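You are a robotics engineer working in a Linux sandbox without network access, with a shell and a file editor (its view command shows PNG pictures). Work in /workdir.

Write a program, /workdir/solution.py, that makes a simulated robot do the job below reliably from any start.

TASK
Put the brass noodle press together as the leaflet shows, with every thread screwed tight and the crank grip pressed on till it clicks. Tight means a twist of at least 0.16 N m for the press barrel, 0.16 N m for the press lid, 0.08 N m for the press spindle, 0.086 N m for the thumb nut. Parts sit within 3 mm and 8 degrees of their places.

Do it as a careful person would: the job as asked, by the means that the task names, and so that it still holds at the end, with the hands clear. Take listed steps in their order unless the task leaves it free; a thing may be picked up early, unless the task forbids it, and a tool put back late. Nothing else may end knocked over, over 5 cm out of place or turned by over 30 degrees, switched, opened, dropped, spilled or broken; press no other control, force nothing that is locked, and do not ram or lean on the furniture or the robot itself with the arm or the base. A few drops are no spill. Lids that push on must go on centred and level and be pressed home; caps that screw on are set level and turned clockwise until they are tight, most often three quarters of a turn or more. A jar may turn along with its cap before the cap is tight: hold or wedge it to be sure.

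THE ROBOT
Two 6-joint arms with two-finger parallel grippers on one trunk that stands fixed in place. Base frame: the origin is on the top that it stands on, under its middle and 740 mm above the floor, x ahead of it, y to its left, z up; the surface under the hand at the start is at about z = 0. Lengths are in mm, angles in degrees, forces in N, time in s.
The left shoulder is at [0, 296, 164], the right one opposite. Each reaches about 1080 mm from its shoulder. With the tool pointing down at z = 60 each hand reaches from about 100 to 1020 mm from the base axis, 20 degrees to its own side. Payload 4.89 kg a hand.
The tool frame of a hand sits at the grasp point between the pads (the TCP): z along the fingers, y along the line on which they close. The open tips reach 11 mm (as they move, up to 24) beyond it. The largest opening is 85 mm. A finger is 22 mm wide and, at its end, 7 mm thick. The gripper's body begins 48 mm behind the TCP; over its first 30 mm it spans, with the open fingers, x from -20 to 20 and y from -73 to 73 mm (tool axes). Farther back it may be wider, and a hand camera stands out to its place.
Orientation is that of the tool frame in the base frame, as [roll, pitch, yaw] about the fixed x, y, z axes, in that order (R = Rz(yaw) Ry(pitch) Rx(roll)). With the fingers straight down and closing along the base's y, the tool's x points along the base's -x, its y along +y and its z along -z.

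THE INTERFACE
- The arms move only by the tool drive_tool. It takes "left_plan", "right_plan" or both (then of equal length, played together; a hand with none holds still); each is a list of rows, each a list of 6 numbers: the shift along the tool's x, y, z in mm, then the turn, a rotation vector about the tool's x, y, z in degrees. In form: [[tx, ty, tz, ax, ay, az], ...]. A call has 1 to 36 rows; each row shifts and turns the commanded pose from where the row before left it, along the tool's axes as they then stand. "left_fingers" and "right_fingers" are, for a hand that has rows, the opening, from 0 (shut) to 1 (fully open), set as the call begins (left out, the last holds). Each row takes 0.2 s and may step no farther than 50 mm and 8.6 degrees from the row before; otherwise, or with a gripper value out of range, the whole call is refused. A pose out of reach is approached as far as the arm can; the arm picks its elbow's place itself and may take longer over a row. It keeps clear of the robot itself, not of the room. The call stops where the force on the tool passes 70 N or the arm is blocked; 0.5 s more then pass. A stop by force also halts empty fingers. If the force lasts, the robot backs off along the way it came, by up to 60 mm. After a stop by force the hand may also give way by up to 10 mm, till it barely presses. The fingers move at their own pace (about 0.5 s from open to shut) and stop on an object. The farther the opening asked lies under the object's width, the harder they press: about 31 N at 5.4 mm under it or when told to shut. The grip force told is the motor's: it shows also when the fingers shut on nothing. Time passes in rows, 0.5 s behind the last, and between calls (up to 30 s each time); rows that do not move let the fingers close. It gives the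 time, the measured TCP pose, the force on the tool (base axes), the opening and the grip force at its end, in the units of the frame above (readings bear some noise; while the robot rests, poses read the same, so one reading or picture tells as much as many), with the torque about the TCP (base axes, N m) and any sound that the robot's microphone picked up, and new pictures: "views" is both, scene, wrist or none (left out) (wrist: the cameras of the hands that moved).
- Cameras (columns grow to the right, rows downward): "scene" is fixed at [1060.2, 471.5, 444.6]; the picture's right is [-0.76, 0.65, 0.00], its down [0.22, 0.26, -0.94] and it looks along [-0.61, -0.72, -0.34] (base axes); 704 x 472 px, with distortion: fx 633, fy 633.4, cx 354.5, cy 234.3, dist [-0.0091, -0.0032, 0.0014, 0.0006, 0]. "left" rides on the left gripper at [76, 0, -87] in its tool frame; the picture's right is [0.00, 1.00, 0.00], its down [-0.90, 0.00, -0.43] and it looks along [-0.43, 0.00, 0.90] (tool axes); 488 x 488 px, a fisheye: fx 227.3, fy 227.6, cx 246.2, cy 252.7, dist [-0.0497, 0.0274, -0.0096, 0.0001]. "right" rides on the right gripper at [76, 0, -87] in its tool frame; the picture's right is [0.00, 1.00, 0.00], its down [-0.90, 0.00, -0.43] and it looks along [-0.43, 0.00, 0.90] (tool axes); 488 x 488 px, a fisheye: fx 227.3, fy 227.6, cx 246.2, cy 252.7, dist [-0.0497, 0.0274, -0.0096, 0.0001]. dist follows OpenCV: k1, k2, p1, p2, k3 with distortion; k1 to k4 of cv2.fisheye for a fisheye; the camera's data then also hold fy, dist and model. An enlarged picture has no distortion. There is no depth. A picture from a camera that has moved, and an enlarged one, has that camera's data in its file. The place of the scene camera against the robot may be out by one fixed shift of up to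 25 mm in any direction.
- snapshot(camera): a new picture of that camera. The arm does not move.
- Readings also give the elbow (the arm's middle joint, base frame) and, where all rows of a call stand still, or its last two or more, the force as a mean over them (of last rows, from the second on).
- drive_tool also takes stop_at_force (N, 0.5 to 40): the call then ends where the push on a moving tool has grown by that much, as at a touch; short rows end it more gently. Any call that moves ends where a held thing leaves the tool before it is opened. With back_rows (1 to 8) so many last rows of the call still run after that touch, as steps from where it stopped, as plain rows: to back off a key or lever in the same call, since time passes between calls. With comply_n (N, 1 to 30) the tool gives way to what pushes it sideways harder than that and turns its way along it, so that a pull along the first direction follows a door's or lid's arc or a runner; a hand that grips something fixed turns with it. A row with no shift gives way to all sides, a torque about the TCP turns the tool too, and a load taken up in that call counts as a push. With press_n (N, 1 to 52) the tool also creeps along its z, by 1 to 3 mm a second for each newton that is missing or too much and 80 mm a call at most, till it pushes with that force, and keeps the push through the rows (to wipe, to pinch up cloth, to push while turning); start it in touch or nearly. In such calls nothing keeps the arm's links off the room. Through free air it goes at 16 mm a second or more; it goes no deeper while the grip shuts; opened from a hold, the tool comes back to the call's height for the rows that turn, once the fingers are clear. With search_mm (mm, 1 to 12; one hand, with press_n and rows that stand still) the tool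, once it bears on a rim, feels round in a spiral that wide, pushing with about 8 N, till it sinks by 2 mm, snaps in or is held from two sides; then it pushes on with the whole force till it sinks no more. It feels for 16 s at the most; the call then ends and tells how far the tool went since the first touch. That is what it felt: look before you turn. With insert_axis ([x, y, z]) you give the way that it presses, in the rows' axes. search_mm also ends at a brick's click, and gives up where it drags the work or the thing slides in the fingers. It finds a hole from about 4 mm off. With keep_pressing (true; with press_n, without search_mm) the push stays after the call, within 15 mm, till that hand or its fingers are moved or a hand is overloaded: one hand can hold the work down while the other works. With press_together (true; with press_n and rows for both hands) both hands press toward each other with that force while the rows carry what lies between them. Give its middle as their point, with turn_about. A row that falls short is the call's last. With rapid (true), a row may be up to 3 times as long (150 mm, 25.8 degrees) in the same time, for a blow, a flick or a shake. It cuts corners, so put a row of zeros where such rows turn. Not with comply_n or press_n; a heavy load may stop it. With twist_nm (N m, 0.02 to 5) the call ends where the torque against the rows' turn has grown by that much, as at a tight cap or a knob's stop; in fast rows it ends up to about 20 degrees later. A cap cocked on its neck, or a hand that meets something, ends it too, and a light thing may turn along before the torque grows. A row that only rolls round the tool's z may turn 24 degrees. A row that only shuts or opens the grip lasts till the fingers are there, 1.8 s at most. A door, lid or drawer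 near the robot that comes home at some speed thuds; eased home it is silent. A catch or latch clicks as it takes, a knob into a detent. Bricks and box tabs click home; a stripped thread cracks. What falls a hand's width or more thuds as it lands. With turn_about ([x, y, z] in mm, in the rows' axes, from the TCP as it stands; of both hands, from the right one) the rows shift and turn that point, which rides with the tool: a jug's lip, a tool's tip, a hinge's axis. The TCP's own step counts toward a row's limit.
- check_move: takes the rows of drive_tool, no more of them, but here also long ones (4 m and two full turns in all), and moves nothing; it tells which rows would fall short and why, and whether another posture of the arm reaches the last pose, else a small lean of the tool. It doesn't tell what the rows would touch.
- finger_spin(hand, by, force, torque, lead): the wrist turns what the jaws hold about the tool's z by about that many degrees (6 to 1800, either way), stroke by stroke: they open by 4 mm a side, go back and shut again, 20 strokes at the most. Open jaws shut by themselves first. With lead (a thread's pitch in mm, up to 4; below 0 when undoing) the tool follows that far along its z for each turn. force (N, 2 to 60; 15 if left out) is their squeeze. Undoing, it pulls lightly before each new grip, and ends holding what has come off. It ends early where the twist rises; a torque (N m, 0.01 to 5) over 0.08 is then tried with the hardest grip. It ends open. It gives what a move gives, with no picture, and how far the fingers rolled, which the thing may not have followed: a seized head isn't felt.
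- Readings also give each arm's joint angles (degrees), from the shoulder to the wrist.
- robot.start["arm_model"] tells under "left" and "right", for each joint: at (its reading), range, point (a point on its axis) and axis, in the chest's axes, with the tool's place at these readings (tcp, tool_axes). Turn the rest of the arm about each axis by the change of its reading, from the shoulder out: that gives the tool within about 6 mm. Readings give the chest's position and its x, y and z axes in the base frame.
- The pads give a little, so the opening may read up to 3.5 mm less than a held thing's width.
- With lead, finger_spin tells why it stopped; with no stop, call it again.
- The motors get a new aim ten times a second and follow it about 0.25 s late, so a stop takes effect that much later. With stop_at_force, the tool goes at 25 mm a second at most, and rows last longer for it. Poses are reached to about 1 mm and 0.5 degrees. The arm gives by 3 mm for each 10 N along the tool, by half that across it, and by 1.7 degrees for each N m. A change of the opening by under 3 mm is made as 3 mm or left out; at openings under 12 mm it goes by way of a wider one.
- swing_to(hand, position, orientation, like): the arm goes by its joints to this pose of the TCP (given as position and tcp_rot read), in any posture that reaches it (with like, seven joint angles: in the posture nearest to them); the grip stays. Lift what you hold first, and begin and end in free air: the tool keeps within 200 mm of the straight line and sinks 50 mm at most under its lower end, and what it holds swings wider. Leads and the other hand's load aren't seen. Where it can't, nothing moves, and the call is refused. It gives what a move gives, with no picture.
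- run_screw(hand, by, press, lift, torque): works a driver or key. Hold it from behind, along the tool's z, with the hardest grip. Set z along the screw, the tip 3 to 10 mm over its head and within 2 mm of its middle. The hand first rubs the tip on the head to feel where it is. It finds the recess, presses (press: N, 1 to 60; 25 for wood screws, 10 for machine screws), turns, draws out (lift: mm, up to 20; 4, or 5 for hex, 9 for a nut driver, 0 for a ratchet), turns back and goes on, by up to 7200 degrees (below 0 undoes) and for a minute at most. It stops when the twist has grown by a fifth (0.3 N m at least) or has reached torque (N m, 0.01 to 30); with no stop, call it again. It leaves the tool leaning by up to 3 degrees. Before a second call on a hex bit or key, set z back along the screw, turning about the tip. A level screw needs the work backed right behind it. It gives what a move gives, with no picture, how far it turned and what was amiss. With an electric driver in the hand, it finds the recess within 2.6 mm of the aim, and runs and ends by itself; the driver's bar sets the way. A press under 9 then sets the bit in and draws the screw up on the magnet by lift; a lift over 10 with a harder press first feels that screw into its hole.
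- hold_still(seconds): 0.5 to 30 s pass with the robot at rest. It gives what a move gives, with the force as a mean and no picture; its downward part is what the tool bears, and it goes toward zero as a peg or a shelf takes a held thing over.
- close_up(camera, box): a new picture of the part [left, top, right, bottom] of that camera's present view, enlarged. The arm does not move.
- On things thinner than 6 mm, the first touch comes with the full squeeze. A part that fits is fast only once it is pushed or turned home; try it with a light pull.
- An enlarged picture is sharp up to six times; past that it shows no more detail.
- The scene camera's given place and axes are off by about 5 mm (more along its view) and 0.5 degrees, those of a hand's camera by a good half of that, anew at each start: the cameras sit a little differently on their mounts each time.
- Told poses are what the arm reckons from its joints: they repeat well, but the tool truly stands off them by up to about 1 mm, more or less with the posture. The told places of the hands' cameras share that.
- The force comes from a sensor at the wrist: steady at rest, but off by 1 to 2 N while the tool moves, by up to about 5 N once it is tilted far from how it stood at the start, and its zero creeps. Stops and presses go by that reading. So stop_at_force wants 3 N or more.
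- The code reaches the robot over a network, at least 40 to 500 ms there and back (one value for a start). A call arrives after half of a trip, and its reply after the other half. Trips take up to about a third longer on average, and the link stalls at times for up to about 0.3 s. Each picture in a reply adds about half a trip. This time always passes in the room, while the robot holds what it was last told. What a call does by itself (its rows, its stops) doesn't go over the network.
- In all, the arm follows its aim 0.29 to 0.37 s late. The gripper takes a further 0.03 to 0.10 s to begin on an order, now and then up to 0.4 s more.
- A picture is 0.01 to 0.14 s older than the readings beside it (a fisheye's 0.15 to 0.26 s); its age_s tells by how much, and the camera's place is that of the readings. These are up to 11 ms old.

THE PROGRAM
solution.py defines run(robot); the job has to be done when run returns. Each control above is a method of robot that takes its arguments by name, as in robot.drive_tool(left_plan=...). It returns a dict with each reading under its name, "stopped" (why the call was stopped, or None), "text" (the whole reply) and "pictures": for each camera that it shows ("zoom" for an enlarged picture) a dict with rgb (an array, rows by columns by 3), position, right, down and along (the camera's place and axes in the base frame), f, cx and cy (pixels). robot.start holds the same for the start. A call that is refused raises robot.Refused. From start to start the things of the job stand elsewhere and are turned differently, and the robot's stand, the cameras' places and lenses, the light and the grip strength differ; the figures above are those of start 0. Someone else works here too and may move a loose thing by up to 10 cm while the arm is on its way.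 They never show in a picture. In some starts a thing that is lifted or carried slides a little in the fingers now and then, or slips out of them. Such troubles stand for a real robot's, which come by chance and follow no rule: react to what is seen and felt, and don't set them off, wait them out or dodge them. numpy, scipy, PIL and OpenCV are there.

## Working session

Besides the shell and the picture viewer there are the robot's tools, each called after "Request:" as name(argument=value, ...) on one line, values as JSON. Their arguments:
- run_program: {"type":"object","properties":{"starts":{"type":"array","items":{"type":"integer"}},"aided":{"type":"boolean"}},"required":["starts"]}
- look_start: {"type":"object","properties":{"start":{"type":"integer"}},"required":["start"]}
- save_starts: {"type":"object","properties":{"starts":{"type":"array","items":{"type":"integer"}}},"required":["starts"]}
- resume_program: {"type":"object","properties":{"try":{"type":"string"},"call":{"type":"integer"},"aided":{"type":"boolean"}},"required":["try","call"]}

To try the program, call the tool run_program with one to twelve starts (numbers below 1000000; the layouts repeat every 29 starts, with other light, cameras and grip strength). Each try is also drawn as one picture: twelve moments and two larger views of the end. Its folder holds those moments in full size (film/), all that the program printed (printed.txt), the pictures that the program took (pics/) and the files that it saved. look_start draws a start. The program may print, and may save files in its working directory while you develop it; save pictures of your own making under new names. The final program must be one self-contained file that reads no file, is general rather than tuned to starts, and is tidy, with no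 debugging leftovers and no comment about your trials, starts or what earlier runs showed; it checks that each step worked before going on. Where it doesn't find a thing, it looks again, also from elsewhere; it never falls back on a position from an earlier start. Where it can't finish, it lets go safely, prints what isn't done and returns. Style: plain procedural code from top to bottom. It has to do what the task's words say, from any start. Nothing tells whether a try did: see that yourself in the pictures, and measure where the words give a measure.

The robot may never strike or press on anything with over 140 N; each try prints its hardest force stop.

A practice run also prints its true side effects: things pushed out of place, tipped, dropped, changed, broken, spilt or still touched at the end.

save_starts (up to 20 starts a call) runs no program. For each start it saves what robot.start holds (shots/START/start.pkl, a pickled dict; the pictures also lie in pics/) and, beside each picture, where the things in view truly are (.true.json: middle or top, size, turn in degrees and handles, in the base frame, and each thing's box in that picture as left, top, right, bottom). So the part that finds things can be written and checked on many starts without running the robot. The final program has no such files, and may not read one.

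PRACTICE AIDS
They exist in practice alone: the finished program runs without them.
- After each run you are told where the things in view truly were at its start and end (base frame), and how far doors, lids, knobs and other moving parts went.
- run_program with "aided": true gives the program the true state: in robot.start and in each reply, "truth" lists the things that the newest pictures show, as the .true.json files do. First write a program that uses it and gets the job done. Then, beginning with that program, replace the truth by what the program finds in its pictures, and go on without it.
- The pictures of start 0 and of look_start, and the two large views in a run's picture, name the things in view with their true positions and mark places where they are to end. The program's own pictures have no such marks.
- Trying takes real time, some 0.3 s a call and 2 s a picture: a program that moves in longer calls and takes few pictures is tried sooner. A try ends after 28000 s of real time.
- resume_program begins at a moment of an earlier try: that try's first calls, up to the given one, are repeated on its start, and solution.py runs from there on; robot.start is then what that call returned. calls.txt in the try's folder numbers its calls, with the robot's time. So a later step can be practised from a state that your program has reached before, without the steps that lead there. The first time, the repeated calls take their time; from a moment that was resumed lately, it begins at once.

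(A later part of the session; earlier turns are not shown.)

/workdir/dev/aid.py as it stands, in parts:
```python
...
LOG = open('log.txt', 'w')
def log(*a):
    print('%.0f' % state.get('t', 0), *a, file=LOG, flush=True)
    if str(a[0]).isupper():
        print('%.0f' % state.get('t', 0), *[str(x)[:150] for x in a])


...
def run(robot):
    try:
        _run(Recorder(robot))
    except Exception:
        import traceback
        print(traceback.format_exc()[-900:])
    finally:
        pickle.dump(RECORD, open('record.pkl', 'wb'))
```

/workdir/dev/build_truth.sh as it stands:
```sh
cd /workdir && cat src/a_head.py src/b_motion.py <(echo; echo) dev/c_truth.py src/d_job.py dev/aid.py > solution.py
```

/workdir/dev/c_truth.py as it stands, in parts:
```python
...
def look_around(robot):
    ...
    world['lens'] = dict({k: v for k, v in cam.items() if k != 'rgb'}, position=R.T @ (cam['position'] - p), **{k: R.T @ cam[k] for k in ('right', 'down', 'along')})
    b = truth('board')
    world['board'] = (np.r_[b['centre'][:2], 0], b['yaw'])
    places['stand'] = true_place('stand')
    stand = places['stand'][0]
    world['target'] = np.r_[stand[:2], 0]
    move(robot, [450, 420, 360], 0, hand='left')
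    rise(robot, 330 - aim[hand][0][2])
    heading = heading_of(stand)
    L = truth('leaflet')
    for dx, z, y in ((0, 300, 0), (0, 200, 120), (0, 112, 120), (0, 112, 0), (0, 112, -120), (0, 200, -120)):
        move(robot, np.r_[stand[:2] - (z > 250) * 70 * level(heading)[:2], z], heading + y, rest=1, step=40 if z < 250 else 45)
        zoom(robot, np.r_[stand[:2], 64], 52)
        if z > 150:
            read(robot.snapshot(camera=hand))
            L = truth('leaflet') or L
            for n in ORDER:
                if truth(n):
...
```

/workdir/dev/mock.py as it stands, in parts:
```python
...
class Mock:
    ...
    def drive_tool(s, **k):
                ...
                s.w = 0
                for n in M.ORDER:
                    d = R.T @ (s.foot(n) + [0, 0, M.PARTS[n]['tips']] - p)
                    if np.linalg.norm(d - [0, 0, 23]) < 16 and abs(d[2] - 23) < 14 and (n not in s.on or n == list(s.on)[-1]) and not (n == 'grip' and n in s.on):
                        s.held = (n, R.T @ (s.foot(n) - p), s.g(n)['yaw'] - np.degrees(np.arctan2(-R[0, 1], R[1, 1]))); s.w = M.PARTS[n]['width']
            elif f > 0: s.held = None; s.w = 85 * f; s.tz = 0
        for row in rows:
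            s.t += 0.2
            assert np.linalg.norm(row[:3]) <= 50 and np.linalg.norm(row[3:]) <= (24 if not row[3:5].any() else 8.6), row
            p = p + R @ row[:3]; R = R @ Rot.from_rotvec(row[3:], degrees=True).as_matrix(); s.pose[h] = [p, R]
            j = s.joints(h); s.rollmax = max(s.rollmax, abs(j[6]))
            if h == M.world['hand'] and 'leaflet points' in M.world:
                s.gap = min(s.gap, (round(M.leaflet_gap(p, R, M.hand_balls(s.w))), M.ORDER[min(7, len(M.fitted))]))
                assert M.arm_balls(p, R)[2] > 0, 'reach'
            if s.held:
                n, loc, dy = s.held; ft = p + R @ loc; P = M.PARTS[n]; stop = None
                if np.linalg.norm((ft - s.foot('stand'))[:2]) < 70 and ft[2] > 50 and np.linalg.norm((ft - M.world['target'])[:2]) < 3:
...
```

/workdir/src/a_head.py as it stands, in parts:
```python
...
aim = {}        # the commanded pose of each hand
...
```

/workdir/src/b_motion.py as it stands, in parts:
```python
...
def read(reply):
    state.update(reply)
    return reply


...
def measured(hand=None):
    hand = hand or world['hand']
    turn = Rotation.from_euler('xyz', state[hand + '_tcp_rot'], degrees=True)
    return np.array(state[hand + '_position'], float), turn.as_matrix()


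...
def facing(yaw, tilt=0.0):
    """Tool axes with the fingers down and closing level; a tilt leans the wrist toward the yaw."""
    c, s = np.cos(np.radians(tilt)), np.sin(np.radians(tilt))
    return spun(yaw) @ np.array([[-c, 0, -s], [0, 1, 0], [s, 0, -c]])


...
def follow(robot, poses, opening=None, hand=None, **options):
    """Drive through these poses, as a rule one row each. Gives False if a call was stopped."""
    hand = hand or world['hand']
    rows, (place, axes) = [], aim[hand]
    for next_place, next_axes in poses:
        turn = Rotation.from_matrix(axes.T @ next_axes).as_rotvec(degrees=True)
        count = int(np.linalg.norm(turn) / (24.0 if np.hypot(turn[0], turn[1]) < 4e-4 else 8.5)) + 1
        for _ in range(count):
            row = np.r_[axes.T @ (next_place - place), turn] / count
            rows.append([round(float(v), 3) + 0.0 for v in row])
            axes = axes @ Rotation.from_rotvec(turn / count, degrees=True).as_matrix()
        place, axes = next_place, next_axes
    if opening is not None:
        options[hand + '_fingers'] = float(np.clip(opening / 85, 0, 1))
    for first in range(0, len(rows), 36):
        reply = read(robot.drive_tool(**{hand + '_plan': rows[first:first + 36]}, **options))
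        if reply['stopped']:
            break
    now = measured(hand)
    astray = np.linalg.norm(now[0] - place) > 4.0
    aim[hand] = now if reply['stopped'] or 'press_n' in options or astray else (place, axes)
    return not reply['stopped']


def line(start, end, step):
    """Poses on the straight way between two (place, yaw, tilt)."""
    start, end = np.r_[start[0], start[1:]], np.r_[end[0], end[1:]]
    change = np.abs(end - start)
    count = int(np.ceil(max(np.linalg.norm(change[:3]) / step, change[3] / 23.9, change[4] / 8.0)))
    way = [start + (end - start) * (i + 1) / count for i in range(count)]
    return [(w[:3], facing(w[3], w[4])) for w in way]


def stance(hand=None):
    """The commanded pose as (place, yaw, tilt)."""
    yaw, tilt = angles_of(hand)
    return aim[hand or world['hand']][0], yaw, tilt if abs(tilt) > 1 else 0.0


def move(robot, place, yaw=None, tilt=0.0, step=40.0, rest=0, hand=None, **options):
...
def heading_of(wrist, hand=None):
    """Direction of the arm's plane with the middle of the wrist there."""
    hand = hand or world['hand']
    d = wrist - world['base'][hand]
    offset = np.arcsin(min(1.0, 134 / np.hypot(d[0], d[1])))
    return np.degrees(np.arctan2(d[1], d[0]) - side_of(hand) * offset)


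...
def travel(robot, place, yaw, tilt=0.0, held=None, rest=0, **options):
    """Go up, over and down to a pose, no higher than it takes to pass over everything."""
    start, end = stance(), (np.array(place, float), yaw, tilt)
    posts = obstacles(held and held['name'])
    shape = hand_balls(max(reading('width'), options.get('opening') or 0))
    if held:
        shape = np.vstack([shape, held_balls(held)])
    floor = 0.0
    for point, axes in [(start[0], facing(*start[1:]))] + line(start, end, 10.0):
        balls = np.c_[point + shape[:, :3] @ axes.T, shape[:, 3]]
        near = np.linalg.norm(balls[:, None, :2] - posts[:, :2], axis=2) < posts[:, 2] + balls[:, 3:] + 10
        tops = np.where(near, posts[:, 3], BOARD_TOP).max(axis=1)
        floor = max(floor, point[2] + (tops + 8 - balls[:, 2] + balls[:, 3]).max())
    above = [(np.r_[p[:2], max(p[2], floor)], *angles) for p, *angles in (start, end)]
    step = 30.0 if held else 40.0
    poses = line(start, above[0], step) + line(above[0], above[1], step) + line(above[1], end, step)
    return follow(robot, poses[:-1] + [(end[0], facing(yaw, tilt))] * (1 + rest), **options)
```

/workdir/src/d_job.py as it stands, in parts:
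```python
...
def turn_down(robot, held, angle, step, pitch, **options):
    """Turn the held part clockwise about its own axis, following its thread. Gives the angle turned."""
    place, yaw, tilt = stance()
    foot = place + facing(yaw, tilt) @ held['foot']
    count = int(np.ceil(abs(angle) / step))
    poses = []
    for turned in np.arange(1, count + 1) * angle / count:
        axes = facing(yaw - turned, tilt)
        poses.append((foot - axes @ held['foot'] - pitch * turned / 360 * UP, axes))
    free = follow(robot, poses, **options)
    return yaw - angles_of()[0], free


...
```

Request:
run_program(starts=[1,2,3,4,5,7,8,10,12,13,18,19], aided=true)

```text
start 1: the program ran to its end; ended at 6 s after 6 calls; force stops 0; side effects: none; picture: runs/015_start1/film.png
truly, at the start (base frame, mm): noodle die middle [552.0, -29.0, 20.0], turned 73.0 degrees; press piston middle [567.0, -265.0, 42.0], turned 93.0 degrees; press crank middle [635.0, 31.0, 36.0], turned 90.0 degrees; press barrel middle [432.0, -442.0, 55.0], turned 79.0 degrees; press lid middle [569.0, -491.0, 26.0], turned 97.0 degrees; press spindle middle [620.0, -276.0, 42.0], turned -27.0 degrees; thumb nut middle [567.0, 50.0, 20.0], turned -69.0 degrees; crank grip middle [509.0, 42.0, 32.0], turned -95.0 degrees; press stand middle [565.0, -160.0, 40.0], turned 90.0 degrees; tambi press leaflet middle [228.0, -124.0, 133.0], turned 91.0 degrees; maize cup middle [280.0, -680.0, 168.0], turned -90.0 degrees; tambi press work board middle [555.0, -160.0, 20.0], turned 90.0 degrees
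truly, at the end (base frame, mm): noodle die middle [552.0, -29.0, 20.0], turned 73.0 degrees; press piston middle [567.0, -265.0, 42.0], turned 93.0 degrees; press crank middle [635.0, 31.0, 36.0], turned 90.0 degrees; press barrel middle [432.0, -442.0, 55.0], turned 79.0 degrees; press lid middle [569.0, -491.0, 26.0], turned 97.0 degrees; press spindle middle [620.0, -276.0, 42.0], turned -27.0 degrees; thumb nut middle [567.0, 50.0, 20.0], turned -69.0 degrees; crank grip middle [509.0, 42.0, 32.0], turned -95.0 degrees; press stand middle [565.0, -160.0, 40.0], turned 90.0 degrees; tambi press work board middle [555.0, -160.0, 20.0], turned 90.0 degrees; tambi press leaflet middle [228.0, -124.0, 133.0], turned 91.0 degrees
nd
    move(robot, np.r_[stand[:2] - (z > 250) * 70 * level(heading)[:2], z], heading + y, rest=1, step=40 if z < 250 else 45)
    ~~~~^^^^^^^^^^^^^^^^^^^^^^^^^^^^^^^^^^^^^^^^^^^^^^^^^^^^^^^^^^^^^^^^^^^^^^^^^^^^^^^^^^^^^^^^^^^^^^^^^^^^^^^^^^^^^^^^^^^
  File "solution.py", line 141, in move
    return follow(robot, poses, hand=hand, **options)
  File "solution.py", line 112, in follow
    reply = read(robot.drive_tool(**{hand + '_plan': rows[first:first + 36]}, **options))
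                 ~~~~~~~~~~~~~~~~^^^^^^^^^^^^^^^^^^^^^^^^^^^^^^^^^^^^^^^^^^^^^^^^^^^^^^^
  File "solution.py", line 776, in call
    r = getattr(self.robot, method)(**kw)
           ~~~~~~~~~~~~^^
Refused: row 1 steps farther than a row can; nothing moved

start 2: the program ran to its end; ended at 5 s after 6 calls; force stops 0; side effects: none; picture: runs/015_start2/film.png
truly, at the start (base frame, mm): noodle die middle [644.0, -473.0, 20.0], turned -126.0 degrees; press piston middle [420.0, -206.0, 42.0], turned 69.0 degrees; press crank middle [635.0, 31.0, 36.0], turned 90.0 degrees; press barrel middle [421.0, -12.0, 55.0], turned 6.0 degrees; press lid middle [453.0, -111.0, 26.0], turned -106.0 degrees; press spindle middle [575.0, 210.0, 30.0], turned 39.0 degrees; thumb nut middle [535.0, 60.0, 20.0], turned 90.0 degrees; crank grip middle [509.0, 113.0, 32.0], turned -179.0 degrees; press stand middle [565.0, -160.0, 40.0], turned 90.0 degrees; tambi press work board middle [555.0, -160.0, 20.0], turned 90.0 degrees; tambi press leaflet middle [245.0, -108.0, 133.0], turned 89.0 degrees
truly, at the end (base frame, mm): noodle die middle [644.0, -473.0, 20.0], turned -126.0 degrees; press piston middle [420.0, -206.0, 42.0], turned 69.0 degrees; press crank middle [635.0, 31.0, 36.0], turned 90.0 degrees; press barrel middle [421.0, -12.0, 55.0], turned 6.0 degrees; press lid middle [453.0, -111.0, 26.0], turned -106.0 degrees; press spindle middle [575.0, 210.0, 30.0], turned 39.0 degrees; thumb nut middle [535.0, 60.0, 20.0], turned 90.0 degrees; crank grip middle [509.0, 113.0, 32.0], turned -179.0 degrees; press stand middle [565.0, -160.0, 40.0], turned 90.0 degrees; tambi press work board middle [555.0, -160.0, 20.0], turned 90.0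 degrees; tambi press leaflet middle [245.0, -108.0, 133.0], turned 89.0 degrees
nd
    move(robot, np.r_[stand[:2] - (z > 250) * 70 * level(heading)[:2], z], heading + y, rest=1, step=40 if z < 250 else 45)
    ~~~~^^^^^^^^^^^^^^^^^^^^^^^^^^^^^^^^^^^^^^^^^^^^^^^^^^^^^^^^^^^^^^^^^^^^^^^^^^^^^^^^^^^^^^^^^^^^^^^^^^^^^^^^^^^^^^^^^^^
  File "solution.py", line 141, in move
    return follow(robot, poses, hand=hand, **options)
  File "solution.py", line 112, in follow
    reply = read(robot.drive_tool(**{hand + '_plan': rows[first:first + 36]}, **options))
                 ~~~~~~~~~~~~~~~~^^^^^^^^^^^^^^^^^^^^^^^^^^^^^^^^^^^^^^^^^^^^^^^^^^^^^^^
  File "solution.py", line 776, in call
    r = getattr(self.robot, method)(**kw)
           ~~~~~~~~~~~~^^
Refused: row 1 steps farther than a row can; nothing moved

start 3: the program ran to its end; ended at 7 s after 6 calls; force stops 0; side effects: none; picture: runs/015_start3/film.png
truly, at the start (base frame, mm): noodle die middle [402.0, -228.0, 20.0], turned -162.0 degrees; press piston middle [724.0, -361.0, 42.0], turned -167.0 degrees; press crank middle [635.0, 31.0, 36.0], turned 90.0 degrees; press barrel middle [643.0, -295.0, 55.0], turned -77.0 degrees; press lid middle [478.0, -418.0, 26.0], turned -134.0 degrees; press spindle middle [436.0, 125.0, 42.0], turned -166.0 degrees; thumb nut middle [598.0, 112.0, 20.0], turned 3.0 degrees; crank grip middle [581.0, 1.0, 32.0], turned 90.0 degrees; tambi press leaflet middle [215.0, -136.0, 133.0], turned 83.0 degrees; press stand middle [565.0, -160.0, 40.0], turned 90.0 degrees; tambi press work board middle [555.0, -160.0, 20.0], turned 90.0 degrees; maize cup middle [280.0, -680.0, 168.0], turned -90.0 degrees
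truly, at the end (base frame, mm): noodle die middle [402.0, -228.0, 20.0], turned -162.0 degrees; press piston middle [724.0, -361.0, 42.0], turned -167.0 degrees; press crank middle [635.0, 31.0, 36.0], turned 90.0 degrees; press barrel middle [643.0, -295.0, 55.0], turned -77.0 degrees; press lid middle [478.0, -418.0, 26.0], turned -134.0 degrees; press spindle middle [436.0, 125.0, 42.0], turned -166.0 degrees; thumb nut middle [598.0, 112.0, 20.0], turned 3.0 degrees; crank grip middle [581.0, 1.0, 32.0], turned 90.0 degrees; press stand middle [565.0, -160.0, 40.0], turned 90.0 degrees; tambi press work board middle [555.0, -160.0, 20.0], turned 90.0 degrees; tambi press leaflet middle [215.0, -136.0, 133.0], turned 83.0 degrees
nd
    move(robot, np.r_[stand[:2] - (z > 250) * 70 * level(heading)[:2], z], heading + y, rest=1, step=40 if z < 250 else 45)
    ~~~~^^^^^^^^^^^^^^^^^^^^^^^^^^^^^^^^^^^^^^^^^^^^^^^^^^^^^^^^^^^^^^^^^^^^^^^^^^^^^^^^^^^^^^^^^^^^^^^^^^^^^^^^^^^^^^^^^^^
  File "solution.py", line 141, in move
    return follow(robot, poses, hand=hand, **options)
  File "solution.py", line 112, in follow
    reply = read(robot.drive_tool(**{hand + '_plan': rows[first:first + 36]}, **options))
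                 ~~~~~~~~~~~~~~~~^^^^^^^^^^^^^^^^^^^^^^^^^^^^^^^^^^^^^^^^^^^^^^^^^^^^^^^
  File "solution.py", line 776, in call
    r = getattr(self.robot, method)(**kw)
           ~~~~~~~~~~~~^^
Refused: row 1 steps farther than a row can; nothing moved

start 4: the program ran to its end; ended at 8 s after 6 calls; force stops 0; side effects: none; picture: runs/015_start4/film.png
truly, at the start (base frame, mm): noodle die middle [618.0, -409.0, 20.0], turned -134.0 degrees; press piston middle [721.0, -377.0, 42.0], turned -5.0 degrees; press crank middle [635.0, 31.0, 36.0], turned 90.0 degrees; press barrel middle [560.0, -284.0, 55.0], turned -159.0 degrees; press lid middle [446.0, -365.0, 26.0], turned -8.0 degrees; press spindle middle [676.0, -126.0, 42.0], turned 88.0 degrees; thumb nut middle [532.0, 99.0, 20.0], turned -150.0 degrees; crank grip middle [574.0, 98.0, 32.0], turned 1.0 degrees; maize cup middle [280.0, -680.0, 168.0], turned -90.0 degrees; press stand middle [565.0, -160.0, 40.0], turned 90.0 degrees; tambi press work board middle [555.0, -160.0, 20.0], turned 90.0 degrees; tambi press leaflet middle [253.0, -131.0, 133.0], turned 86.0 degrees
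truly, at the end (base frame, mm): noodle die middle [618.0, -409.0, 20.0], turned -134.0 degrees; press piston middle [721.0, -377.0, 42.0], turned -5.0 degrees; press crank middle [635.0, 31.0, 36.0], turned 90.0 degrees; press barrel middle [560.0, -284.0, 55.0], turned -159.0 degrees; press lid middle [446.0, -365.0, 26.0], turned -8.0 degrees; press spindle middle [676.0, -126.0, 42.0], turned 88.0 degrees; thumb nut middle [532.0, 99.0, 20.0], turned -150.0 degrees; crank grip middle [574.0, 98.0, 32.0], turned 1.0 degrees; press stand middle [565.0, -160.0, 40.0], turned 90.0 degrees; tambi press work board middle [555.0, -160.0, 20.0], turned 90.0 degrees; tambi press leaflet middle [253.0, -131.0, 133.0], turned 86.0 degrees
nd
    move(robot, np.r_[stand[:2] - (z > 250) * 70 * level(heading)[:2], z], heading + y, rest=1, step=40 if z < 250 else 45)
    ~~~~^^^^^^^^^^^^^^^^^^^^^^^^^^^^^^^^^^^^^^^^^^^^^^^^^^^^^^^^^^^^^^^^^^^^^^^^^^^^^^^^^^^^^^^^^^^^^^^^^^^^^^^^^^^^^^^^^^^
  File "solution.py", line 141, in move
    return follow(robot, poses, hand=hand, **options)
  File "solution.py", line 112, in follow
    reply = read(robot.drive_tool(**{hand + '_plan': rows[first:first + 36]}, **options))
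                 ~~~~~~~~~~~~~~~~^^^^^^^^^^^^^^^^^^^^^^^^^^^^^^^^^^^^^^^^^^^^^^^^^^^^^^^
  File "solution.py", line 776, in call
    r = getattr(self.robot, method)(**kw)
           ~~~~~~~~~~~~^^
Refused: row 1 steps farther than a row can; nothing moved

start 5: the program ran to its end; ended at 6 s after 6 calls; force stops 0; side effects: none; picture: runs/015_start5/film.png
truly, at the start (base frame, mm): noodle die middle [641.0, -361.0, 20.0], turned 15.0 degrees; press piston middle [720.0, -417.0, 42.0], turned -173.0 degrees; press crank middle [635.0, 31.0, 36.0], turned 90.0 degrees; press barrel middle [405.0, -145.0, 55.0], turned 118.0 degrees; press lid middle [495.0, -464.0, 26.0], turned -163.0 degrees; press spindle middle [681.0, -26.0, 42.0], turned 38.0 degrees; thumb nut middle [578.0, 9.0, 20.0], turned -130.0 degrees; crank grip middle [499.0, 31.0, 32.0], turned 87.0 degrees; press stand middle [565.0, -160.0, 40.0], turned 90.0 degrees; tambi press work board middle [555.0, -160.0, 20.0], turned 90.0 degrees; tambi press leaflet middle [232.0, -191.0, 133.0], turned 88.0 degrees; maize cup middle [280.0, -680.0, 168.0], turned -90.0 degrees
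truly, at the end (base frame, mm): noodle die middle [641.0, -361.0, 20.0], turned 15.0 degrees; press piston middle [720.0, -417.0, 42.0], turned -173.0 degrees; press crank middle [635.0, 31.0, 36.0], turned 90.0 degrees; press barrel middle [405.0, -145.0, 55.0], turned 118.0 degrees; press lid middle [495.0, -464.0, 26.0], turned -163.0 degrees; press spindle middle [681.0, -26.0, 42.0], turned 38.0 degrees; thumb nut middle [578.0, 9.0, 20.0], turned -130.0 degrees; crank grip middle [499.0, 31.0, 32.0], turned 87.0 degrees; press stand middle [565.0, -160.0, 40.0], turned 90.0 degrees; tambi press work board middle [555.0, -160.0, 20.0], turned 90.0 degrees; tambi press leaflet middle [232.0, -191.0, 133.0], turned 88.0 degrees
nd
    move(robot, np.r_[stand[:2] - (z > 250) * 70 * level(heading)[:2], z], heading + y, rest=1, step=40 if z < 250 else 45)
    ~~~~^^^^^^^^^^^^^^^^^^^^^^^^^^^^^^^^^^^^^^^^^^^^^^^^^^^^^^^^^^^^^^^^^^^^^^^^^^^^^^^^^^^^^^^^^^^^^^^^^^^^^^^^^^^^^^^^^^^
  File "solution.py", line 141, in move
    return follow(robot, poses, hand=hand, **options)
  File "solution.py", line 112, in follow
    reply = read(robot.drive_tool(**{hand + '_plan': rows[first:first + 36]}, **options))
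                 ~~~~~~~~~~~~~~~~^^^^^^^^^^^^^^^^^^^^^^^^^^^^^^^^^^^^^^^^^^^^^^^^^^^^^^^
  File "solution.py", line 776, in call
    r = getattr(self.robot, method)(**kw)
           ~~~~~~~~~~~~^^
Refused: row 1 steps farther than a row can; nothing moved

start 7: the program ran to its end; ended at 8 s after 6 calls; force stops 0; side effects: none; picture: runs/015_start7/film.png
truly, at the start (base frame, mm): noodle die middle [520.0, -334.0, 20.0], turned -18.0 degrees; press piston middle [703.0, -209.0, 42.0], turned -53.0 degrees; press crank middle [635.0, 31.0, 36.0], turned 90.0 degrees; press barrel middle [437.0, -412.0, 55.0], turned 94.0 degrees; press lid middle [697.0, -333.0, 26.0], turned 171.0 degrees; press spindle middle [649.0, 138.0, 42.0], turned 180.0 degrees; thumb nut middle [499.0, 102.0, 20.0], turned -21.0 degrees; crank grip middle [583.0, 19.0, 32.0], turned 123.0 degrees; press stand middle [565.0, -160.0, 40.0], turned 90.0 degrees; tambi press work board middle [555.0, -160.0, 20.0], turned 90.0 degrees
truly, at the end (base frame, mm): noodle die middle [520.0, -334.0, 20.0], turned -18.0 degrees; press piston middle [703.0, -209.0, 42.0], turned -53.0 degrees; press crank middle [635.0, 31.0, 36.0], turned 90.0 degrees; press barrel middle [437.0, -412.0, 55.0], turned 94.0 degrees; press lid middle [697.0, -333.0, 26.0], turned 171.0 degrees; press spindle middle [649.0, 138.0, 42.0], turned 180.0 degrees; thumb nut middle [499.0, 102.0, 20.0], turned -21.0 degrees; crank grip middle [583.0, 19.0, 32.0], turned 123.0 degrees; press stand middle [565.0, -160.0, 40.0], turned 90.0 degrees; tambi press work board middle [555.0, -160.0, 20.0], turned 90.0 degrees; tambi press leaflet middle [233.0, -154.0, 133.0], turned 91.0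 degrees
nd
    move(robot, np.r_[stand[:2] - (z > 250) * 70 * level(heading)[:2], z], heading + y, rest=1, step=40 if z < 250 else 45)
    ~~~~^^^^^^^^^^^^^^^^^^^^^^^^^^^^^^^^^^^^^^^^^^^^^^^^^^^^^^^^^^^^^^^^^^^^^^^^^^^^^^^^^^^^^^^^^^^^^^^^^^^^^^^^^^^^^^^^^^^
  File "solution.py", line 141, in move
    return follow(robot, poses, hand=hand, **options)
  File "solution.py", line 112, in follow
    reply = read(robot.drive_tool(**{hand + '_plan': rows[first:first + 36]}, **options))
                 ~~~~~~~~~~~~~~~~^^^^^^^^^^^^^^^^^^^^^^^^^^^^^^^^^^^^^^^^^^^^^^^^^^^^^^^
  File "solution.py", line 776, in call
    r = getattr(self.robot, method)(**kw)
           ~~~~~~~~~~~~^^
Refused: row 1 steps farther than a row can; nothing moved

start 8: the program ran to its end; ended at 6 s after 6 calls; force stops 0; side effects: none; picture: runs/015_start8/film.png
truly, at the start (base frame, mm): noodle die middle [430.0, -156.0, 20.0], turned -148.0 degrees; press piston middle [447.0, -321.0, 42.0], turned -22.0 degrees; press crank middle [635.0, 31.0, 36.0], turned 90.0 degrees; press barrel middle [689.0, -124.0, 55.0], turned 48.0 degrees; press lid middle [450.0, -465.0, 26.0], turned 168.0 degrees; press spindle middle [526.0, 207.0, 30.0], turned -174.0 degrees; thumb nut middle [573.0, 79.0, 20.0], turned 6.0 degrees; crank grip middle [518.0, 49.0, 32.0], turned 74.0 degrees; press stand middle [565.0, -160.0, 40.0], turned 90.0 degrees; tambi press work board middle [555.0, -160.0, 20.0], turned 90.0 degrees; tambi press leaflet middle [257.0, -106.0, 133.0], turned 90.0 degrees; maize cup middle [280.0, -680.0, 168.0], turned -90.0 degrees
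truly, at the end (base frame, mm): noodle die middle [430.0, -156.0, 20.0], turned -148.0 degrees; press piston middle [447.0, -321.0, 42.0], turned -22.0 degrees; press crank middle [635.0, 31.0, 36.0], turned 90.0 degrees; press barrel middle [689.0, -124.0, 55.0], turned 48.0 degrees; press lid middle [450.0, -465.0, 26.0], turned 168.0 degrees; press spindle middle [526.0, 207.0, 30.0], turned -174.0 degrees; thumb nut middle [573.0, 79.0, 20.0], turned 6.0 degrees; crank grip middle [518.0, 49.0, 32.0], turned 74.0 degrees; press stand middle [565.0, -160.0, 40.0], turned 90.0 degrees; tambi press work board middle [555.0, -160.0, 20.0], turned 90.0 degrees; tambi press leaflet middle [257.0, -106.0, 133.0], turned 90.0 degrees
nd
    move(robot, np.r_[stand[:2] - (z > 250) * 70 * level(heading)[:2], z], heading + y, rest=1, step=40 if z < 250 else 45)
    ~~~~^^^^^^^^^^^^^^^^^^^^^^^^^^^^^^^^^^^^^^^^^^^^^^^^^^^^^^^^^^^^^^^^^^^^^^^^^^^^^^^^^^^^^^^^^^^^^^^^^^^^^^^^^^^^^^^^^^^
  File "solution.py", line 141, in move
    return follow(robot, poses, hand=hand, **options)
  File "solution.py", line 112, in follow
    reply = read(robot.drive_tool(**{hand + '_plan': rows[first:first + 36]}, **options))
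                 ~~~~~~~~~~~~~~~~^^^^^^^^^^^^^^^^^^^^^^^^^^^^^^^^^^^^^^^^^^^^^^^^^^^^^^^
  File "solution.py", line 776, in call
    r = getattr(self.robot, method)(**kw)
           ~~~~~~~~~~~~^^
Refused: row 1 steps farther than a row can; nothing moved

start 10: the program ran to its end; ended at 8 s after 6 calls; force stops 0; side effects: none; picture: runs/015_start10/film.png
truly, at the start (base frame, mm): noodle die middle [433.0, -559.0, 20.0], turned 159.0 degrees; press piston middle [484.0, -356.0, 42.0], turned -137.0 degrees; press crank middle [585.0, -19.0, 36.0], turned 90.0 degrees; press barrel middle [665.0, -365.0, 55.0], turned -51.0 degrees; press lid middle [374.0, -327.0, 26.0], turned -109.0 degrees; press spindle middle [509.0, 105.0, 42.0], turned -87.0 degrees; thumb nut middle [531.0, -34.0, 20.0], turned -171.0 degrees; crank grip middle [485.0, 51.0, 32.0], turned 5.0 degrees; tambi press leaflet middle [210.0, -163.0, 133.0], turned 93.0 degrees; press stand middle [515.0, -210.0, 40.0], turned 90.0 degrees; tambi press work board middle [505.0, -210.0, 20.0], turned 90.0 degrees
truly, at the end (base frame, mm): noodle die middle [433.0, -559.0, 20.0], turned 159.0 degrees; press piston middle [484.0, -356.0, 42.0], turned -137.0 degrees; press crank middle [585.0, -19.0, 36.0], turned 90.0 degrees; press barrel middle [665.0, -365.0, 55.0], turned -51.0 degrees; press lid middle [374.0, -327.0, 26.0], turned -109.0 degrees; press spindle middle [509.0, 105.0, 42.0], turned -87.0 degrees; thumb nut middle [531.0, -34.0, 20.0], turned -171.0 degrees; crank grip middle [485.0, 51.0, 32.0], turned 5.0 degrees; press stand middle [515.0, -210.0, 40.0], turned 90.0 degrees; tambi press work board middle [505.0, -210.0, 20.0],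 turned 90.0 degrees; tambi press leaflet middle [210.0, -163.0, 133.0], turned 93.0 degrees
nd
    move(robot, np.r_[stand[:2] - (z > 250) * 70 * level(heading)[:2], z], heading + y, rest=1, step=40 if z < 250 else 45)
    ~~~~^^^^^^^^^^^^^^^^^^^^^^^^^^^^^^^^^^^^^^^^^^^^^^^^^^^^^^^^^^^^^^^^^^^^^^^^^^^^^^^^^^^^^^^^^^^^^^^^^^^^^^^^^^^^^^^^^^^
  File "solution.py", line 141, in move
    return follow(robot, poses, hand=hand, **options)
  File "solution.py", line 112, in follow
    reply = read(robot.drive_tool(**{hand + '_plan': rows[first:first + 36]}, **options))
                 ~~~~~~~~~~~~~~~~^^^^^^^^^^^^^^^^^^^^^^^^^^^^^^^^^^^^^^^^^^^^^^^^^^^^^^^
  File "solution.py", line 776, in call
    r = getattr(self.robot, method)(**kw)
           ~~~~~~~~~~~~^^
Refused: row 1 steps farther than a row can; nothing moved

start 12: the program ran to its end; ended at 5 s after 6 calls; force stops 0; side effects: none; picture: runs/015_start12/film.png
truly, at the start (base frame, mm): noodle die middle [552.0, -184.0, 20.0], turned 46.0 degrees; press piston middle [785.0, -147.0, 42.0], turned 48.0 degrees; press crank middle [427.0, 118.0, 36.0], turned 135.0 degrees; press barrel middle [542.0, 97.0, 55.0], turned -103.0 degrees; press lid middle [689.0, -93.0, 26.0], turned 90.0 degrees; press spindle middle [350.0, -110.0, 42.0], turned -100.0 degrees; thumb nut middle [362.0, 64.0, 20.0], turned 177.0 degrees; crank grip middle [341.0, 13.0, 32.0], turned -165.0 degrees; tambi press leaflet middle [296.0, -326.0, 133.0], turned 130.0 degrees; press stand middle [513.0, -67.0, 40.0], turned 135.0 degrees; tambi press work board middle [506.0, -74.0, 20.0], turned 135.0 degrees
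truly, at the end (base frame, mm): noodle die middle [552.0, -184.0, 20.0], turned 46.0 degrees; press piston middle [785.0, -147.0, 42.0], turned 48.0 degrees; press crank middle [427.0, 118.0, 36.0], turned 135.0 degrees; press barrel middle [542.0, 97.0, 55.0], turned -103.0 degrees; press lid middle [689.0, -93.0, 26.0], turned 90.0 degrees; press spindle middle [350.0, -110.0, 42.0], turned -100.0 degrees; thumb nut middle [362.0, 64.0, 20.0], turned 177.0 degrees; crank grip middle [341.0, 13.0, 32.0], turned -165.0 degrees; press stand middle [513.0, -67.0, 40.0], turned 135.0 degrees; tambi press work board middle [506.0, -74.0, 20.0], turned 135.0 degrees; tambi press leaflet middle [296.0, -326.0, 133.0], turned 130.0 degrees
nd
    move(robot, np.r_[stand[:2] - (z > 250) * 70 * level(heading)[:2], z], heading + y, rest=1, step=40 if z < 250 else 45)
    ~~~~^^^^^^^^^^^^^^^^^^^^^^^^^^^^^^^^^^^^^^^^^^^^^^^^^^^^^^^^^^^^^^^^^^^^^^^^^^^^^^^^^^^^^^^^^^^^^^^^^^^^^^^^^^^^^^^^^^^
  File "solution.py", line 141, in move
    return follow(robot, poses, hand=hand, **options)
  File "solution.py", line 112, in follow
    reply = read(robot.drive_tool(**{hand + '_plan': rows[first:first + 36]}, **options))
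                 ~~~~~~~~~~~~~~~~^^^^^^^^^^^^^^^^^^^^^^^^^^^^^^^^^^^^^^^^^^^^^^^^^^^^^^^
  File "solution.py", line 776, in call
    r = getattr(self.robot, method)(**kw)
           ~~~~~~~~~~~~^^
Refused: row 1 steps farther than a row can; nothing moved

start 13: the program ran to its end; ended at 6 s after 6 calls; force stops 0; side effects: none; picture: runs/015_start13/film.png
truly, at the start (base frame, mm): noodle die middle [679.0, -235.0, 20.0], turned 16.0 degrees; press piston middle [565.0, -408.0, 42.0], turned 79.0 degrees; press crank middle [635.0, 31.0, 36.0], turned 90.0 degrees; press barrel middle [556.0, -489.0, 55.0], turned -110.0 degrees; press lid middle [416.0, -166.0, 26.0], turned 19.0 degrees; press spindle middle [456.0, 1.0, 42.0], turned 126.0 degrees; thumb nut middle [586.0, 30.0, 20.0], turned 11.0 degrees; crank grip middle [558.0, 103.0, 32.0], turned -36.0 degrees; press stand middle [565.0, -160.0, 40.0], turned 90.0 degrees; tambi press work board middle [555.0, -160.0, 20.0], turned 90.0 degrees; tambi press leaflet middle [222.0, -131.0, 133.0], turned 84.0 degrees; maize cup middle [280.0, -680.0, 168.0], turned -90.0 degrees
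truly, at the end (base frame, mm): noodle die middle [679.0, -235.0, 20.0], turned 16.0 degrees; press piston middle [565.0, -408.0, 42.0], turned 79.0 degrees; press crank middle [635.0, 31.0, 36.0], turned 90.0 degrees; press barrel middle [556.0, -489.0, 55.0], turned -110.0 degrees; press lid middle [416.0, -166.0, 26.0], turned 19.0 degrees; press spindle middle [456.0, 1.0, 42.0], turned 126.0 degrees; thumb nut middle [586.0, 30.0, 20.0], turned 11.0 degrees; crank grip middle [558.0, 103.0, 32.0], turned -36.0 degrees; press stand middle [565.0, -160.0, 40.0], turned 90.0 degrees; tambi press work board middle [555.0, -160.0, 20.0], turned 90.0 degrees; tambi press leaflet middle [222.0, -131.0, 133.0], turned 84.0 degrees
nd
    move(robot, np.r_[stand[:2] - (z > 250) * 70 * level(heading)[:2], z], heading + y, rest=1, step=40 if z < 250 else 45)
    ~~~~^^^^^^^^^^^^^^^^^^^^^^^^^^^^^^^^^^^^^^^^^^^^^^^^^^^^^^^^^^^^^^^^^^^^^^^^^^^^^^^^^^^^^^^^^^^^^^^^^^^^^^^^^^^^^^^^^^^
  File "solution.py", line 141, in move
    return follow(robot, poses, hand=hand, **options)
  File "solution.py", line 112, in follow
    reply = read(robot.drive_tool(**{hand + '_plan': rows[first:first + 36]}, **options))
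                 ~~~~~~~~~~~~~~~~^^^^^^^^^^^^^^^^^^^^^^^^^^^^^^^^^^^^^^^^^^^^^^^^^^^^^^^
  File "solution.py", line 776, in call
    r = getattr(self.robot, method)(**kw)
           ~~~~~~~~~~~~^^
Refused: row 1 steps farther than a row can; nothing moved

start 18: the program ran to its end; ended at 8 s after 6 calls; force stops 0; side effects: none; picture: runs/015_start18/film.png
truly, at the start (base frame, mm): noodle die middle [682.0, -112.0, 20.0], turned 39.0 degrees; press piston middle [387.0, -261.0, 42.0], turned -7.0 degrees; press crank middle [635.0, 31.0, 36.0], turned 90.0 degrees; press barrel middle [643.0, -365.0, 55.0], turned 146.0 degrees; press lid middle [603.0, -463.0, 26.0], turned -13.0 degrees; press spindle middle [616.0, 140.0, 42.0], turned -117.0 degrees; thumb nut middle [550.0, 99.0, 20.0], turned -92.0 degrees; crank grip middle [544.0, 9.0, 32.0], turned -165.0 degrees; press stand middle [565.0, -160.0, 40.0], turned 90.0 degrees; tambi press work board middle [555.0, -160.0, 20.0], turned 90.0 degrees; tambi press leaflet middle [211.0, -127.0, 133.0], turned 88.0 degrees
truly, at the end (base frame, mm): noodle die middle [682.0, -112.0, 20.0], turned 39.0 degrees; press piston middle [387.0, -261.0, 42.0], turned -7.0 degrees; press crank middle [635.0, 31.0, 36.0], turned 90.0 degrees; press barrel middle [643.0, -365.0, 55.0], turned 146.0 degrees; press lid middle [603.0, -463.0, 26.0], turned -13.0 degrees; press spindle middle [616.0, 140.0, 42.0], turned -117.0 degrees; thumb nut middle [550.0, 99.0, 20.0], turned -92.0 degrees; crank grip middle [544.0, 9.0, 32.0], turned -165.0 degrees; press stand middle [565.0, -160.0, 40.0], turned 90.0 degrees; tambi press work board middle [555.0, -160.0, 20.0], turned 90.0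 degrees; tambi press leaflet middle [211.0, -127.0, 133.0], turned 88.0 degrees
nd
    move(robot, np.r_[stand[:2] - (z > 250) * 70 * level(heading)[:2], z], heading + y, rest=1, step=40 if z < 250 else 45)
    ~~~~^^^^^^^^^^^^^^^^^^^^^^^^^^^^^^^^^^^^^^^^^^^^^^^^^^^^^^^^^^^^^^^^^^^^^^^^^^^^^^^^^^^^^^^^^^^^^^^^^^^^^^^^^^^^^^^^^^^
  File "solution.py", line 141, in move
    return follow(robot, poses, hand=hand, **options)
  File "solution.py", line 112, in follow
    reply = read(robot.drive_tool(**{hand + '_plan': rows[first:first + 36]}, **options))
                 ~~~~~~~~~~~~~~~~^^^^^^^^^^^^^^^^^^^^^^^^^^^^^^^^^^^^^^^^^^^^^^^^^^^^^^^
  File "solution.py", line 776, in call
    r = getattr(self.robot, method)(**kw)
           ~~~~~~~~~~~~^^
Refused: row 1 steps farther than a row can; nothing moved

start 19: the program ran to its end; ended at 7 s after 6 calls; force stops 0; side effects: none; picture: runs/015_start19/film.png
truly, at the start (base frame, mm): noodle die middle [700.0, -217.0, 20.0], turned -129.0 degrees; press piston middle [703.0, -366.0, 42.0], turned -164.0 degrees; press crank middle [635.0, 31.0, 36.0], turned 90.0 degrees; press barrel middle [447.0, -290.0, 55.0], turned 26.0 degrees; press lid middle [478.0, -441.0, 26.0], turned 128.0 degrees; press spindle middle [718.0, 32.0, 42.0], turned 77.0 degrees; thumb nut middle [543.0, 3.0, 20.0], turned 77.0 degrees; crank grip middle [545.0, 120.0, 32.0], turned 90.0 degrees; tambi press leaflet middle [258.0, -129.0, 133.0], turned 88.0 degrees; press stand middle [565.0, -160.0, 40.0], turned 90.0 degrees; tambi press work board middle [555.0, -160.0, 20.0], turned 90.0 degrees; maize cup middle [280.0, -680.0, 168.0], turned -90.0 degrees
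truly, at the end (base frame, mm): noodle die middle [700.0, -217.0, 20.0], turned -129.0 degrees; press piston middle [703.0, -366.0, 42.0], turned -164.0 degrees; press crank middle [635.0, 31.0, 36.0], turned 90.0 degrees; press barrel middle [447.0, -290.0, 55.0], turned 26.0 degrees; press lid middle [478.0, -441.0, 26.0], turned 128.0 degrees; press spindle middle [718.0, 32.0, 42.0], turned 77.0 degrees; thumb nut middle [543.0, 3.0, 20.0], turned 77.0 degrees; crank grip middle [545.0, 120.0, 32.0], turned 90.0 degrees; press stand middle [565.0, -160.0, 40.0], turned 90.0 degrees; tambi press work board middle [555.0, -160.0, 20.0], turned 90.0 degrees; tambi press leaflet middle [258.0, -129.0, 133.0], turned 88.0 degrees
nd
    move(robot, np.r_[stand[:2] - (z > 250) * 70 * level(heading)[:2], z], heading + y, rest=1, step=40 if z < 250 else 45)
    ~~~~^^^^^^^^^^^^^^^^^^^^^^^^^^^^^^^^^^^^^^^^^^^^^^^^^^^^^^^^^^^^^^^^^^^^^^^^^^^^^^^^^^^^^^^^^^^^^^^^^^^^^^^^^^^^^^^^^^^
  File "solution.py", line 141, in move
    return follow(robot, poses, hand=hand, **options)
  File "solution.py", line 112, in follow
    reply = read(robot.drive_tool(**{hand + '_plan': rows[first:first + 36]}, **options))
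                 ~~~~~~~~~~~~~~~~^^^^^^^^^^^^^^^^^^^^^^^^^^^^^^^^^^^^^^^^^^^^^^^^^^^^^^^
  File "solution.py", line 776, in call
    r = getattr(self.robot, method)(**kw)
           ~~~~~~~~~~~~^^
Refused: row 1 steps farther than a row can; nothing moved
```

```bash
cd /workdir && python3 - <<'E'
s=open('src/b_motion.py').read()
s=s.replace("""        count = int(np.linalg.norm(turn) / (24.0 if np.hypot(turn[0], turn[1]) < 4e-4 else 8.5)) + 1
""","""        shift = axes.T @ (next_place - place)
        only_rolls = np.abs(np.r_[turn[:2], shift[:2]]).max() < 4e-4 and abs(shift[2]) < 0.15
        count = int(np.linalg.norm(turn) / (24.0 if only_rolls else 8.5)) + 1
""")
a=s.index('def line('); b=s.index('def stance(')
s=s[:a]+'''def line(start, end, step):
    """Poses on the straight way between two (place, yaw, tilt). An upright hand does the rest of a long roll last."""
    start, end = np.r_[start[0], start[1:]], np.r_[end[0], end[1:]]
    length, roll = np.linalg.norm((end - start)[:3]), end[3] - start[3]
    if start[4] == end[4] == 0:
        count = int(np.ceil(length / step))
        corner = np.r_[end[:3], start[3] + np.clip(roll, -8.4 * count, 8.4 * count), 0.0]
        legs = [(start, corner, count), (corner, end, int(np.ceil(abs(end[3] - corner[3]) / 23.9 - 1e-6)))]
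    else:
        legs = [(start, end, int(np.ceil(max(length / step, np.hypot(roll, end[4] - start[4]) / 8.4))))]
    way = [a + (b - a) * (i + 1) / count for a, b, count in legs for i in range(count)]
    return [(w[:3], facing(w[3], w[4])) for w in way]


'''+s[b:]
s=s.replace("""    for point, axes in [(start[0], facing(*start[1:]))] + line(start, end, 10.0):
        balls""","""    way = [(start[0], facing(*start[1:]))] + line(start, end, step)
    for point, axes in way + [((a[0] + b[0]) / 2, a[1]) for a, b in zip(way, way[1:])]:
        balls""").replace("""    floor = 0.0
""","""    floor, step = 0.0, 30.0 if held else 40.0
""").replace("""    step = 30.0 if held else 40.0
    poses""","    poses")
open('src/b_motion.py','w').write(s)
s=open('src/d_job.py').read()
s=s.replace("""    count = int(np.ceil(abs(angle) / step))
    poses = []""","""    if tilt or held['foot'][0]:
        step = min(step, 8.4)
    count = int(np.ceil(abs(angle) / step))
    poses = []""")
open('src/d_job.py','w').write(s)
s=open('dev/mock.py').read()
s=s.replace("(24 if not row[3:5].any() else 8.6)","(24 if not row[3:5].any() and not row[:2].any() and abs(row[2]) < 0.15 else 8.6)")
open('dev/mock.py','w').write(s)
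s=open('dev/aid.py').read()
s=s.replace("""        print(traceback.format_exc()[-900:])""","""        print(traceback.format_exc(), file=LOG, flush=True)
        print('CRASH', traceback.format_exc()[-120:])""")
open('dev/aid.py','w').write(s)
s=open('dev/c_truth.py').read()
s=s.replace("""    heading = heading_of(stand)
    L =""","""    for row in ([0.2, 0, 0], [1, 0, 0], [0, 0, 1], [0, 0, 5], [4, 0, 0]):
        try:
            read(robot.drive_tool(right_plan=[row + [0, 0, 20], [-v for v in row] + [0, 0, -20]]))
            log('probe ok', row)
        except robot.Refused:
            log('probe refused', row)
    aim[hand] = measured()
    heading = heading_of(stand)
    L =""")
open('dev/c_truth.py','w').write(s)
E
sed -i 's/for row in (\[0.2/for row in () if "Mock" in str(robot.robot) else ([0.2/' dev/c_truth.py
bash dev/build_truth.sh; python3 dev/mock.py 3 12 18 2>&1 | sed "s/'//g; s/, spindle, crank, nut, grip//" | cut -c1-200
```

```text
3 t 494 pics 74 fitted 8 leaflet gap (-18, piston) roll 150 cpu 9 fetch [die, barrel, barrel, piston, piston, lid, lid]
12 t 466 pics 68 fitted 8 leaflet gap (-1, piston) roll 155 cpu 6 fetch [die, barrel, piston, piston, lid]
18 t 481 pics 71 fitted 8 leaflet gap (-11, lid) roll 150 cpu 7 fetch [die, barrel, barrel, piston, lid, lid]
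```

Request:
run_program(starts=[3,8], aided=true)

```text
start 3: the program ran to its end; ended at 562 s after 318 calls; force stops 0; side effects: none; picture: runs/016_start3/film.png
truly, at the start (base frame, mm): noodle die middle [402.0, -228.0, 20.0], turned -162.0 degrees; press piston middle [724.0, -361.0, 42.0], turned -167.0 degrees; press crank middle [635.0, 31.0, 36.0], turned 90.0 degrees; press barrel middle [643.0, -295.0, 55.0], turned -77.0 degrees; press lid middle [478.0, -418.0, 26.0], turned -134.0 degrees; press spindle middle [436.0, 125.0, 42.0], turned -166.0 degrees; thumb nut middle [598.0, 112.0, 20.0], turned 3.0 degrees; crank grip middle [581.0, 1.0, 32.0], turned 90.0 degrees; tambi press leaflet middle [215.0, -136.0, 133.0], turned 83.0 degrees; press stand middle [565.0, -160.0, 40.0], turned 90.0 degrees; tambi press work board middle [555.0, -160.0, 20.0], turned 90.0 degrees; maize cup middle [280.0, -680.0, 168.0], turned -90.0 degrees
truly, at the end (base frame, mm): noodle die middle [565.0, -160.0, 70.0], turned -172.0 degrees; press piston middle [565.0, -161.0, 108.0], turned -152.0 degrees; press crank middle [545.0, -137.0, 194.0], turned 131.0 degrees; press barrel middle [565.0, -160.0, 105.0], turned -92.0 degrees; press lid middle [565.0, -160.0, 151.0], turned 39.0 degrees; press spindle middle [565.0, -160.0, 170.0], turned -49.0 degrees; thumb nut middle [565.0, -160.0, 196.0], turned 78.0 degrees; crank grip middle [524.0, -112.0, 208.0], turned 83.0 degrees; press stand middle [565.0, -160.0, 40.0], turned 90.0 degrees; tambi press work board middle [555.0, -160.0, 20.0], turned 90.0 degrees; tambi press leaflet middle [229.0, -138.0, 133.0], turned 86.0 degrees
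539 SLID grip [-0.2  0.  -0.3] 2

start 8: the program ran to its end; ended at 484 s after 282 calls; force stops 0; side effects: none; picture: runs/016_start8/film.png
truly, at the start (base frame, mm): noodle die middle [430.0, -156.0, 20.0], turned -148.0 degrees; press piston middle [447.0, -321.0, 42.0], turned -22.0 degrees; press crank middle [635.0, 31.0, 36.0], turned 90.0 degrees; press barrel middle [689.0, -124.0, 55.0], turned 48.0 degrees; press lid middle [450.0, -465.0, 26.0], turned 168.0 degrees; press spindle middle [526.0, 207.0, 30.0], turned -174.0 degrees; thumb nut middle [573.0, 79.0, 20.0], turned 6.0 degrees; crank grip middle [518.0, 49.0, 32.0], turned 74.0 degrees; press stand middle [565.0, -160.0, 40.0], turned 90.0 degrees; tambi press work board middle [555.0, -160.0, 20.0], turned 90.0 degrees; tambi press leaflet middle [257.0, -106.0, 133.0], turned 90.0 degrees; maize cup middle [280.0, -680.0, 168.0], turned -90.0 degrees
truly, at the end (base frame, mm): noodle die middle [565.0, -160.0, 70.0], turned -153.0 degrees; press piston middle [565.0, -160.0, 108.0], turned 1.0 degrees; press crank middle [546.0, -135.0, 194.0], turned 126.0 degrees; press barrel middle [565.0, -160.0, 105.0], turned 17.0 degrees; press lid middle [565.0, -160.0, 151.0], turned 2.0 degrees; press spindle middle [565.0, -160.0, 170.0], turned -54.0 degrees; thumb nut middle [565.0, -160.0, 196.0], turned 111.0 degrees; crank grip middle [527.0, -109.0, 208.0], turned 61.0 degrees; press stand middle [565.0, -160.0, 40.0], turned 90.0 degrees; tambi press work board middle [555.0, -160.0, 20.0], turned 90.0 degrees; tambi press leaflet middle [257.0, -106.0, 133.0], turned 90.0 degrees
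63 SLID barrel [-1.7 -0.9 -0.3] 0
158 SLID lid [-2.2 -0.4  0.1] 0
226 SLID spindle [-1.6 -1.5  0.1] 1
462 SLID grip [-0.  -1.2 -0.1] 2
```

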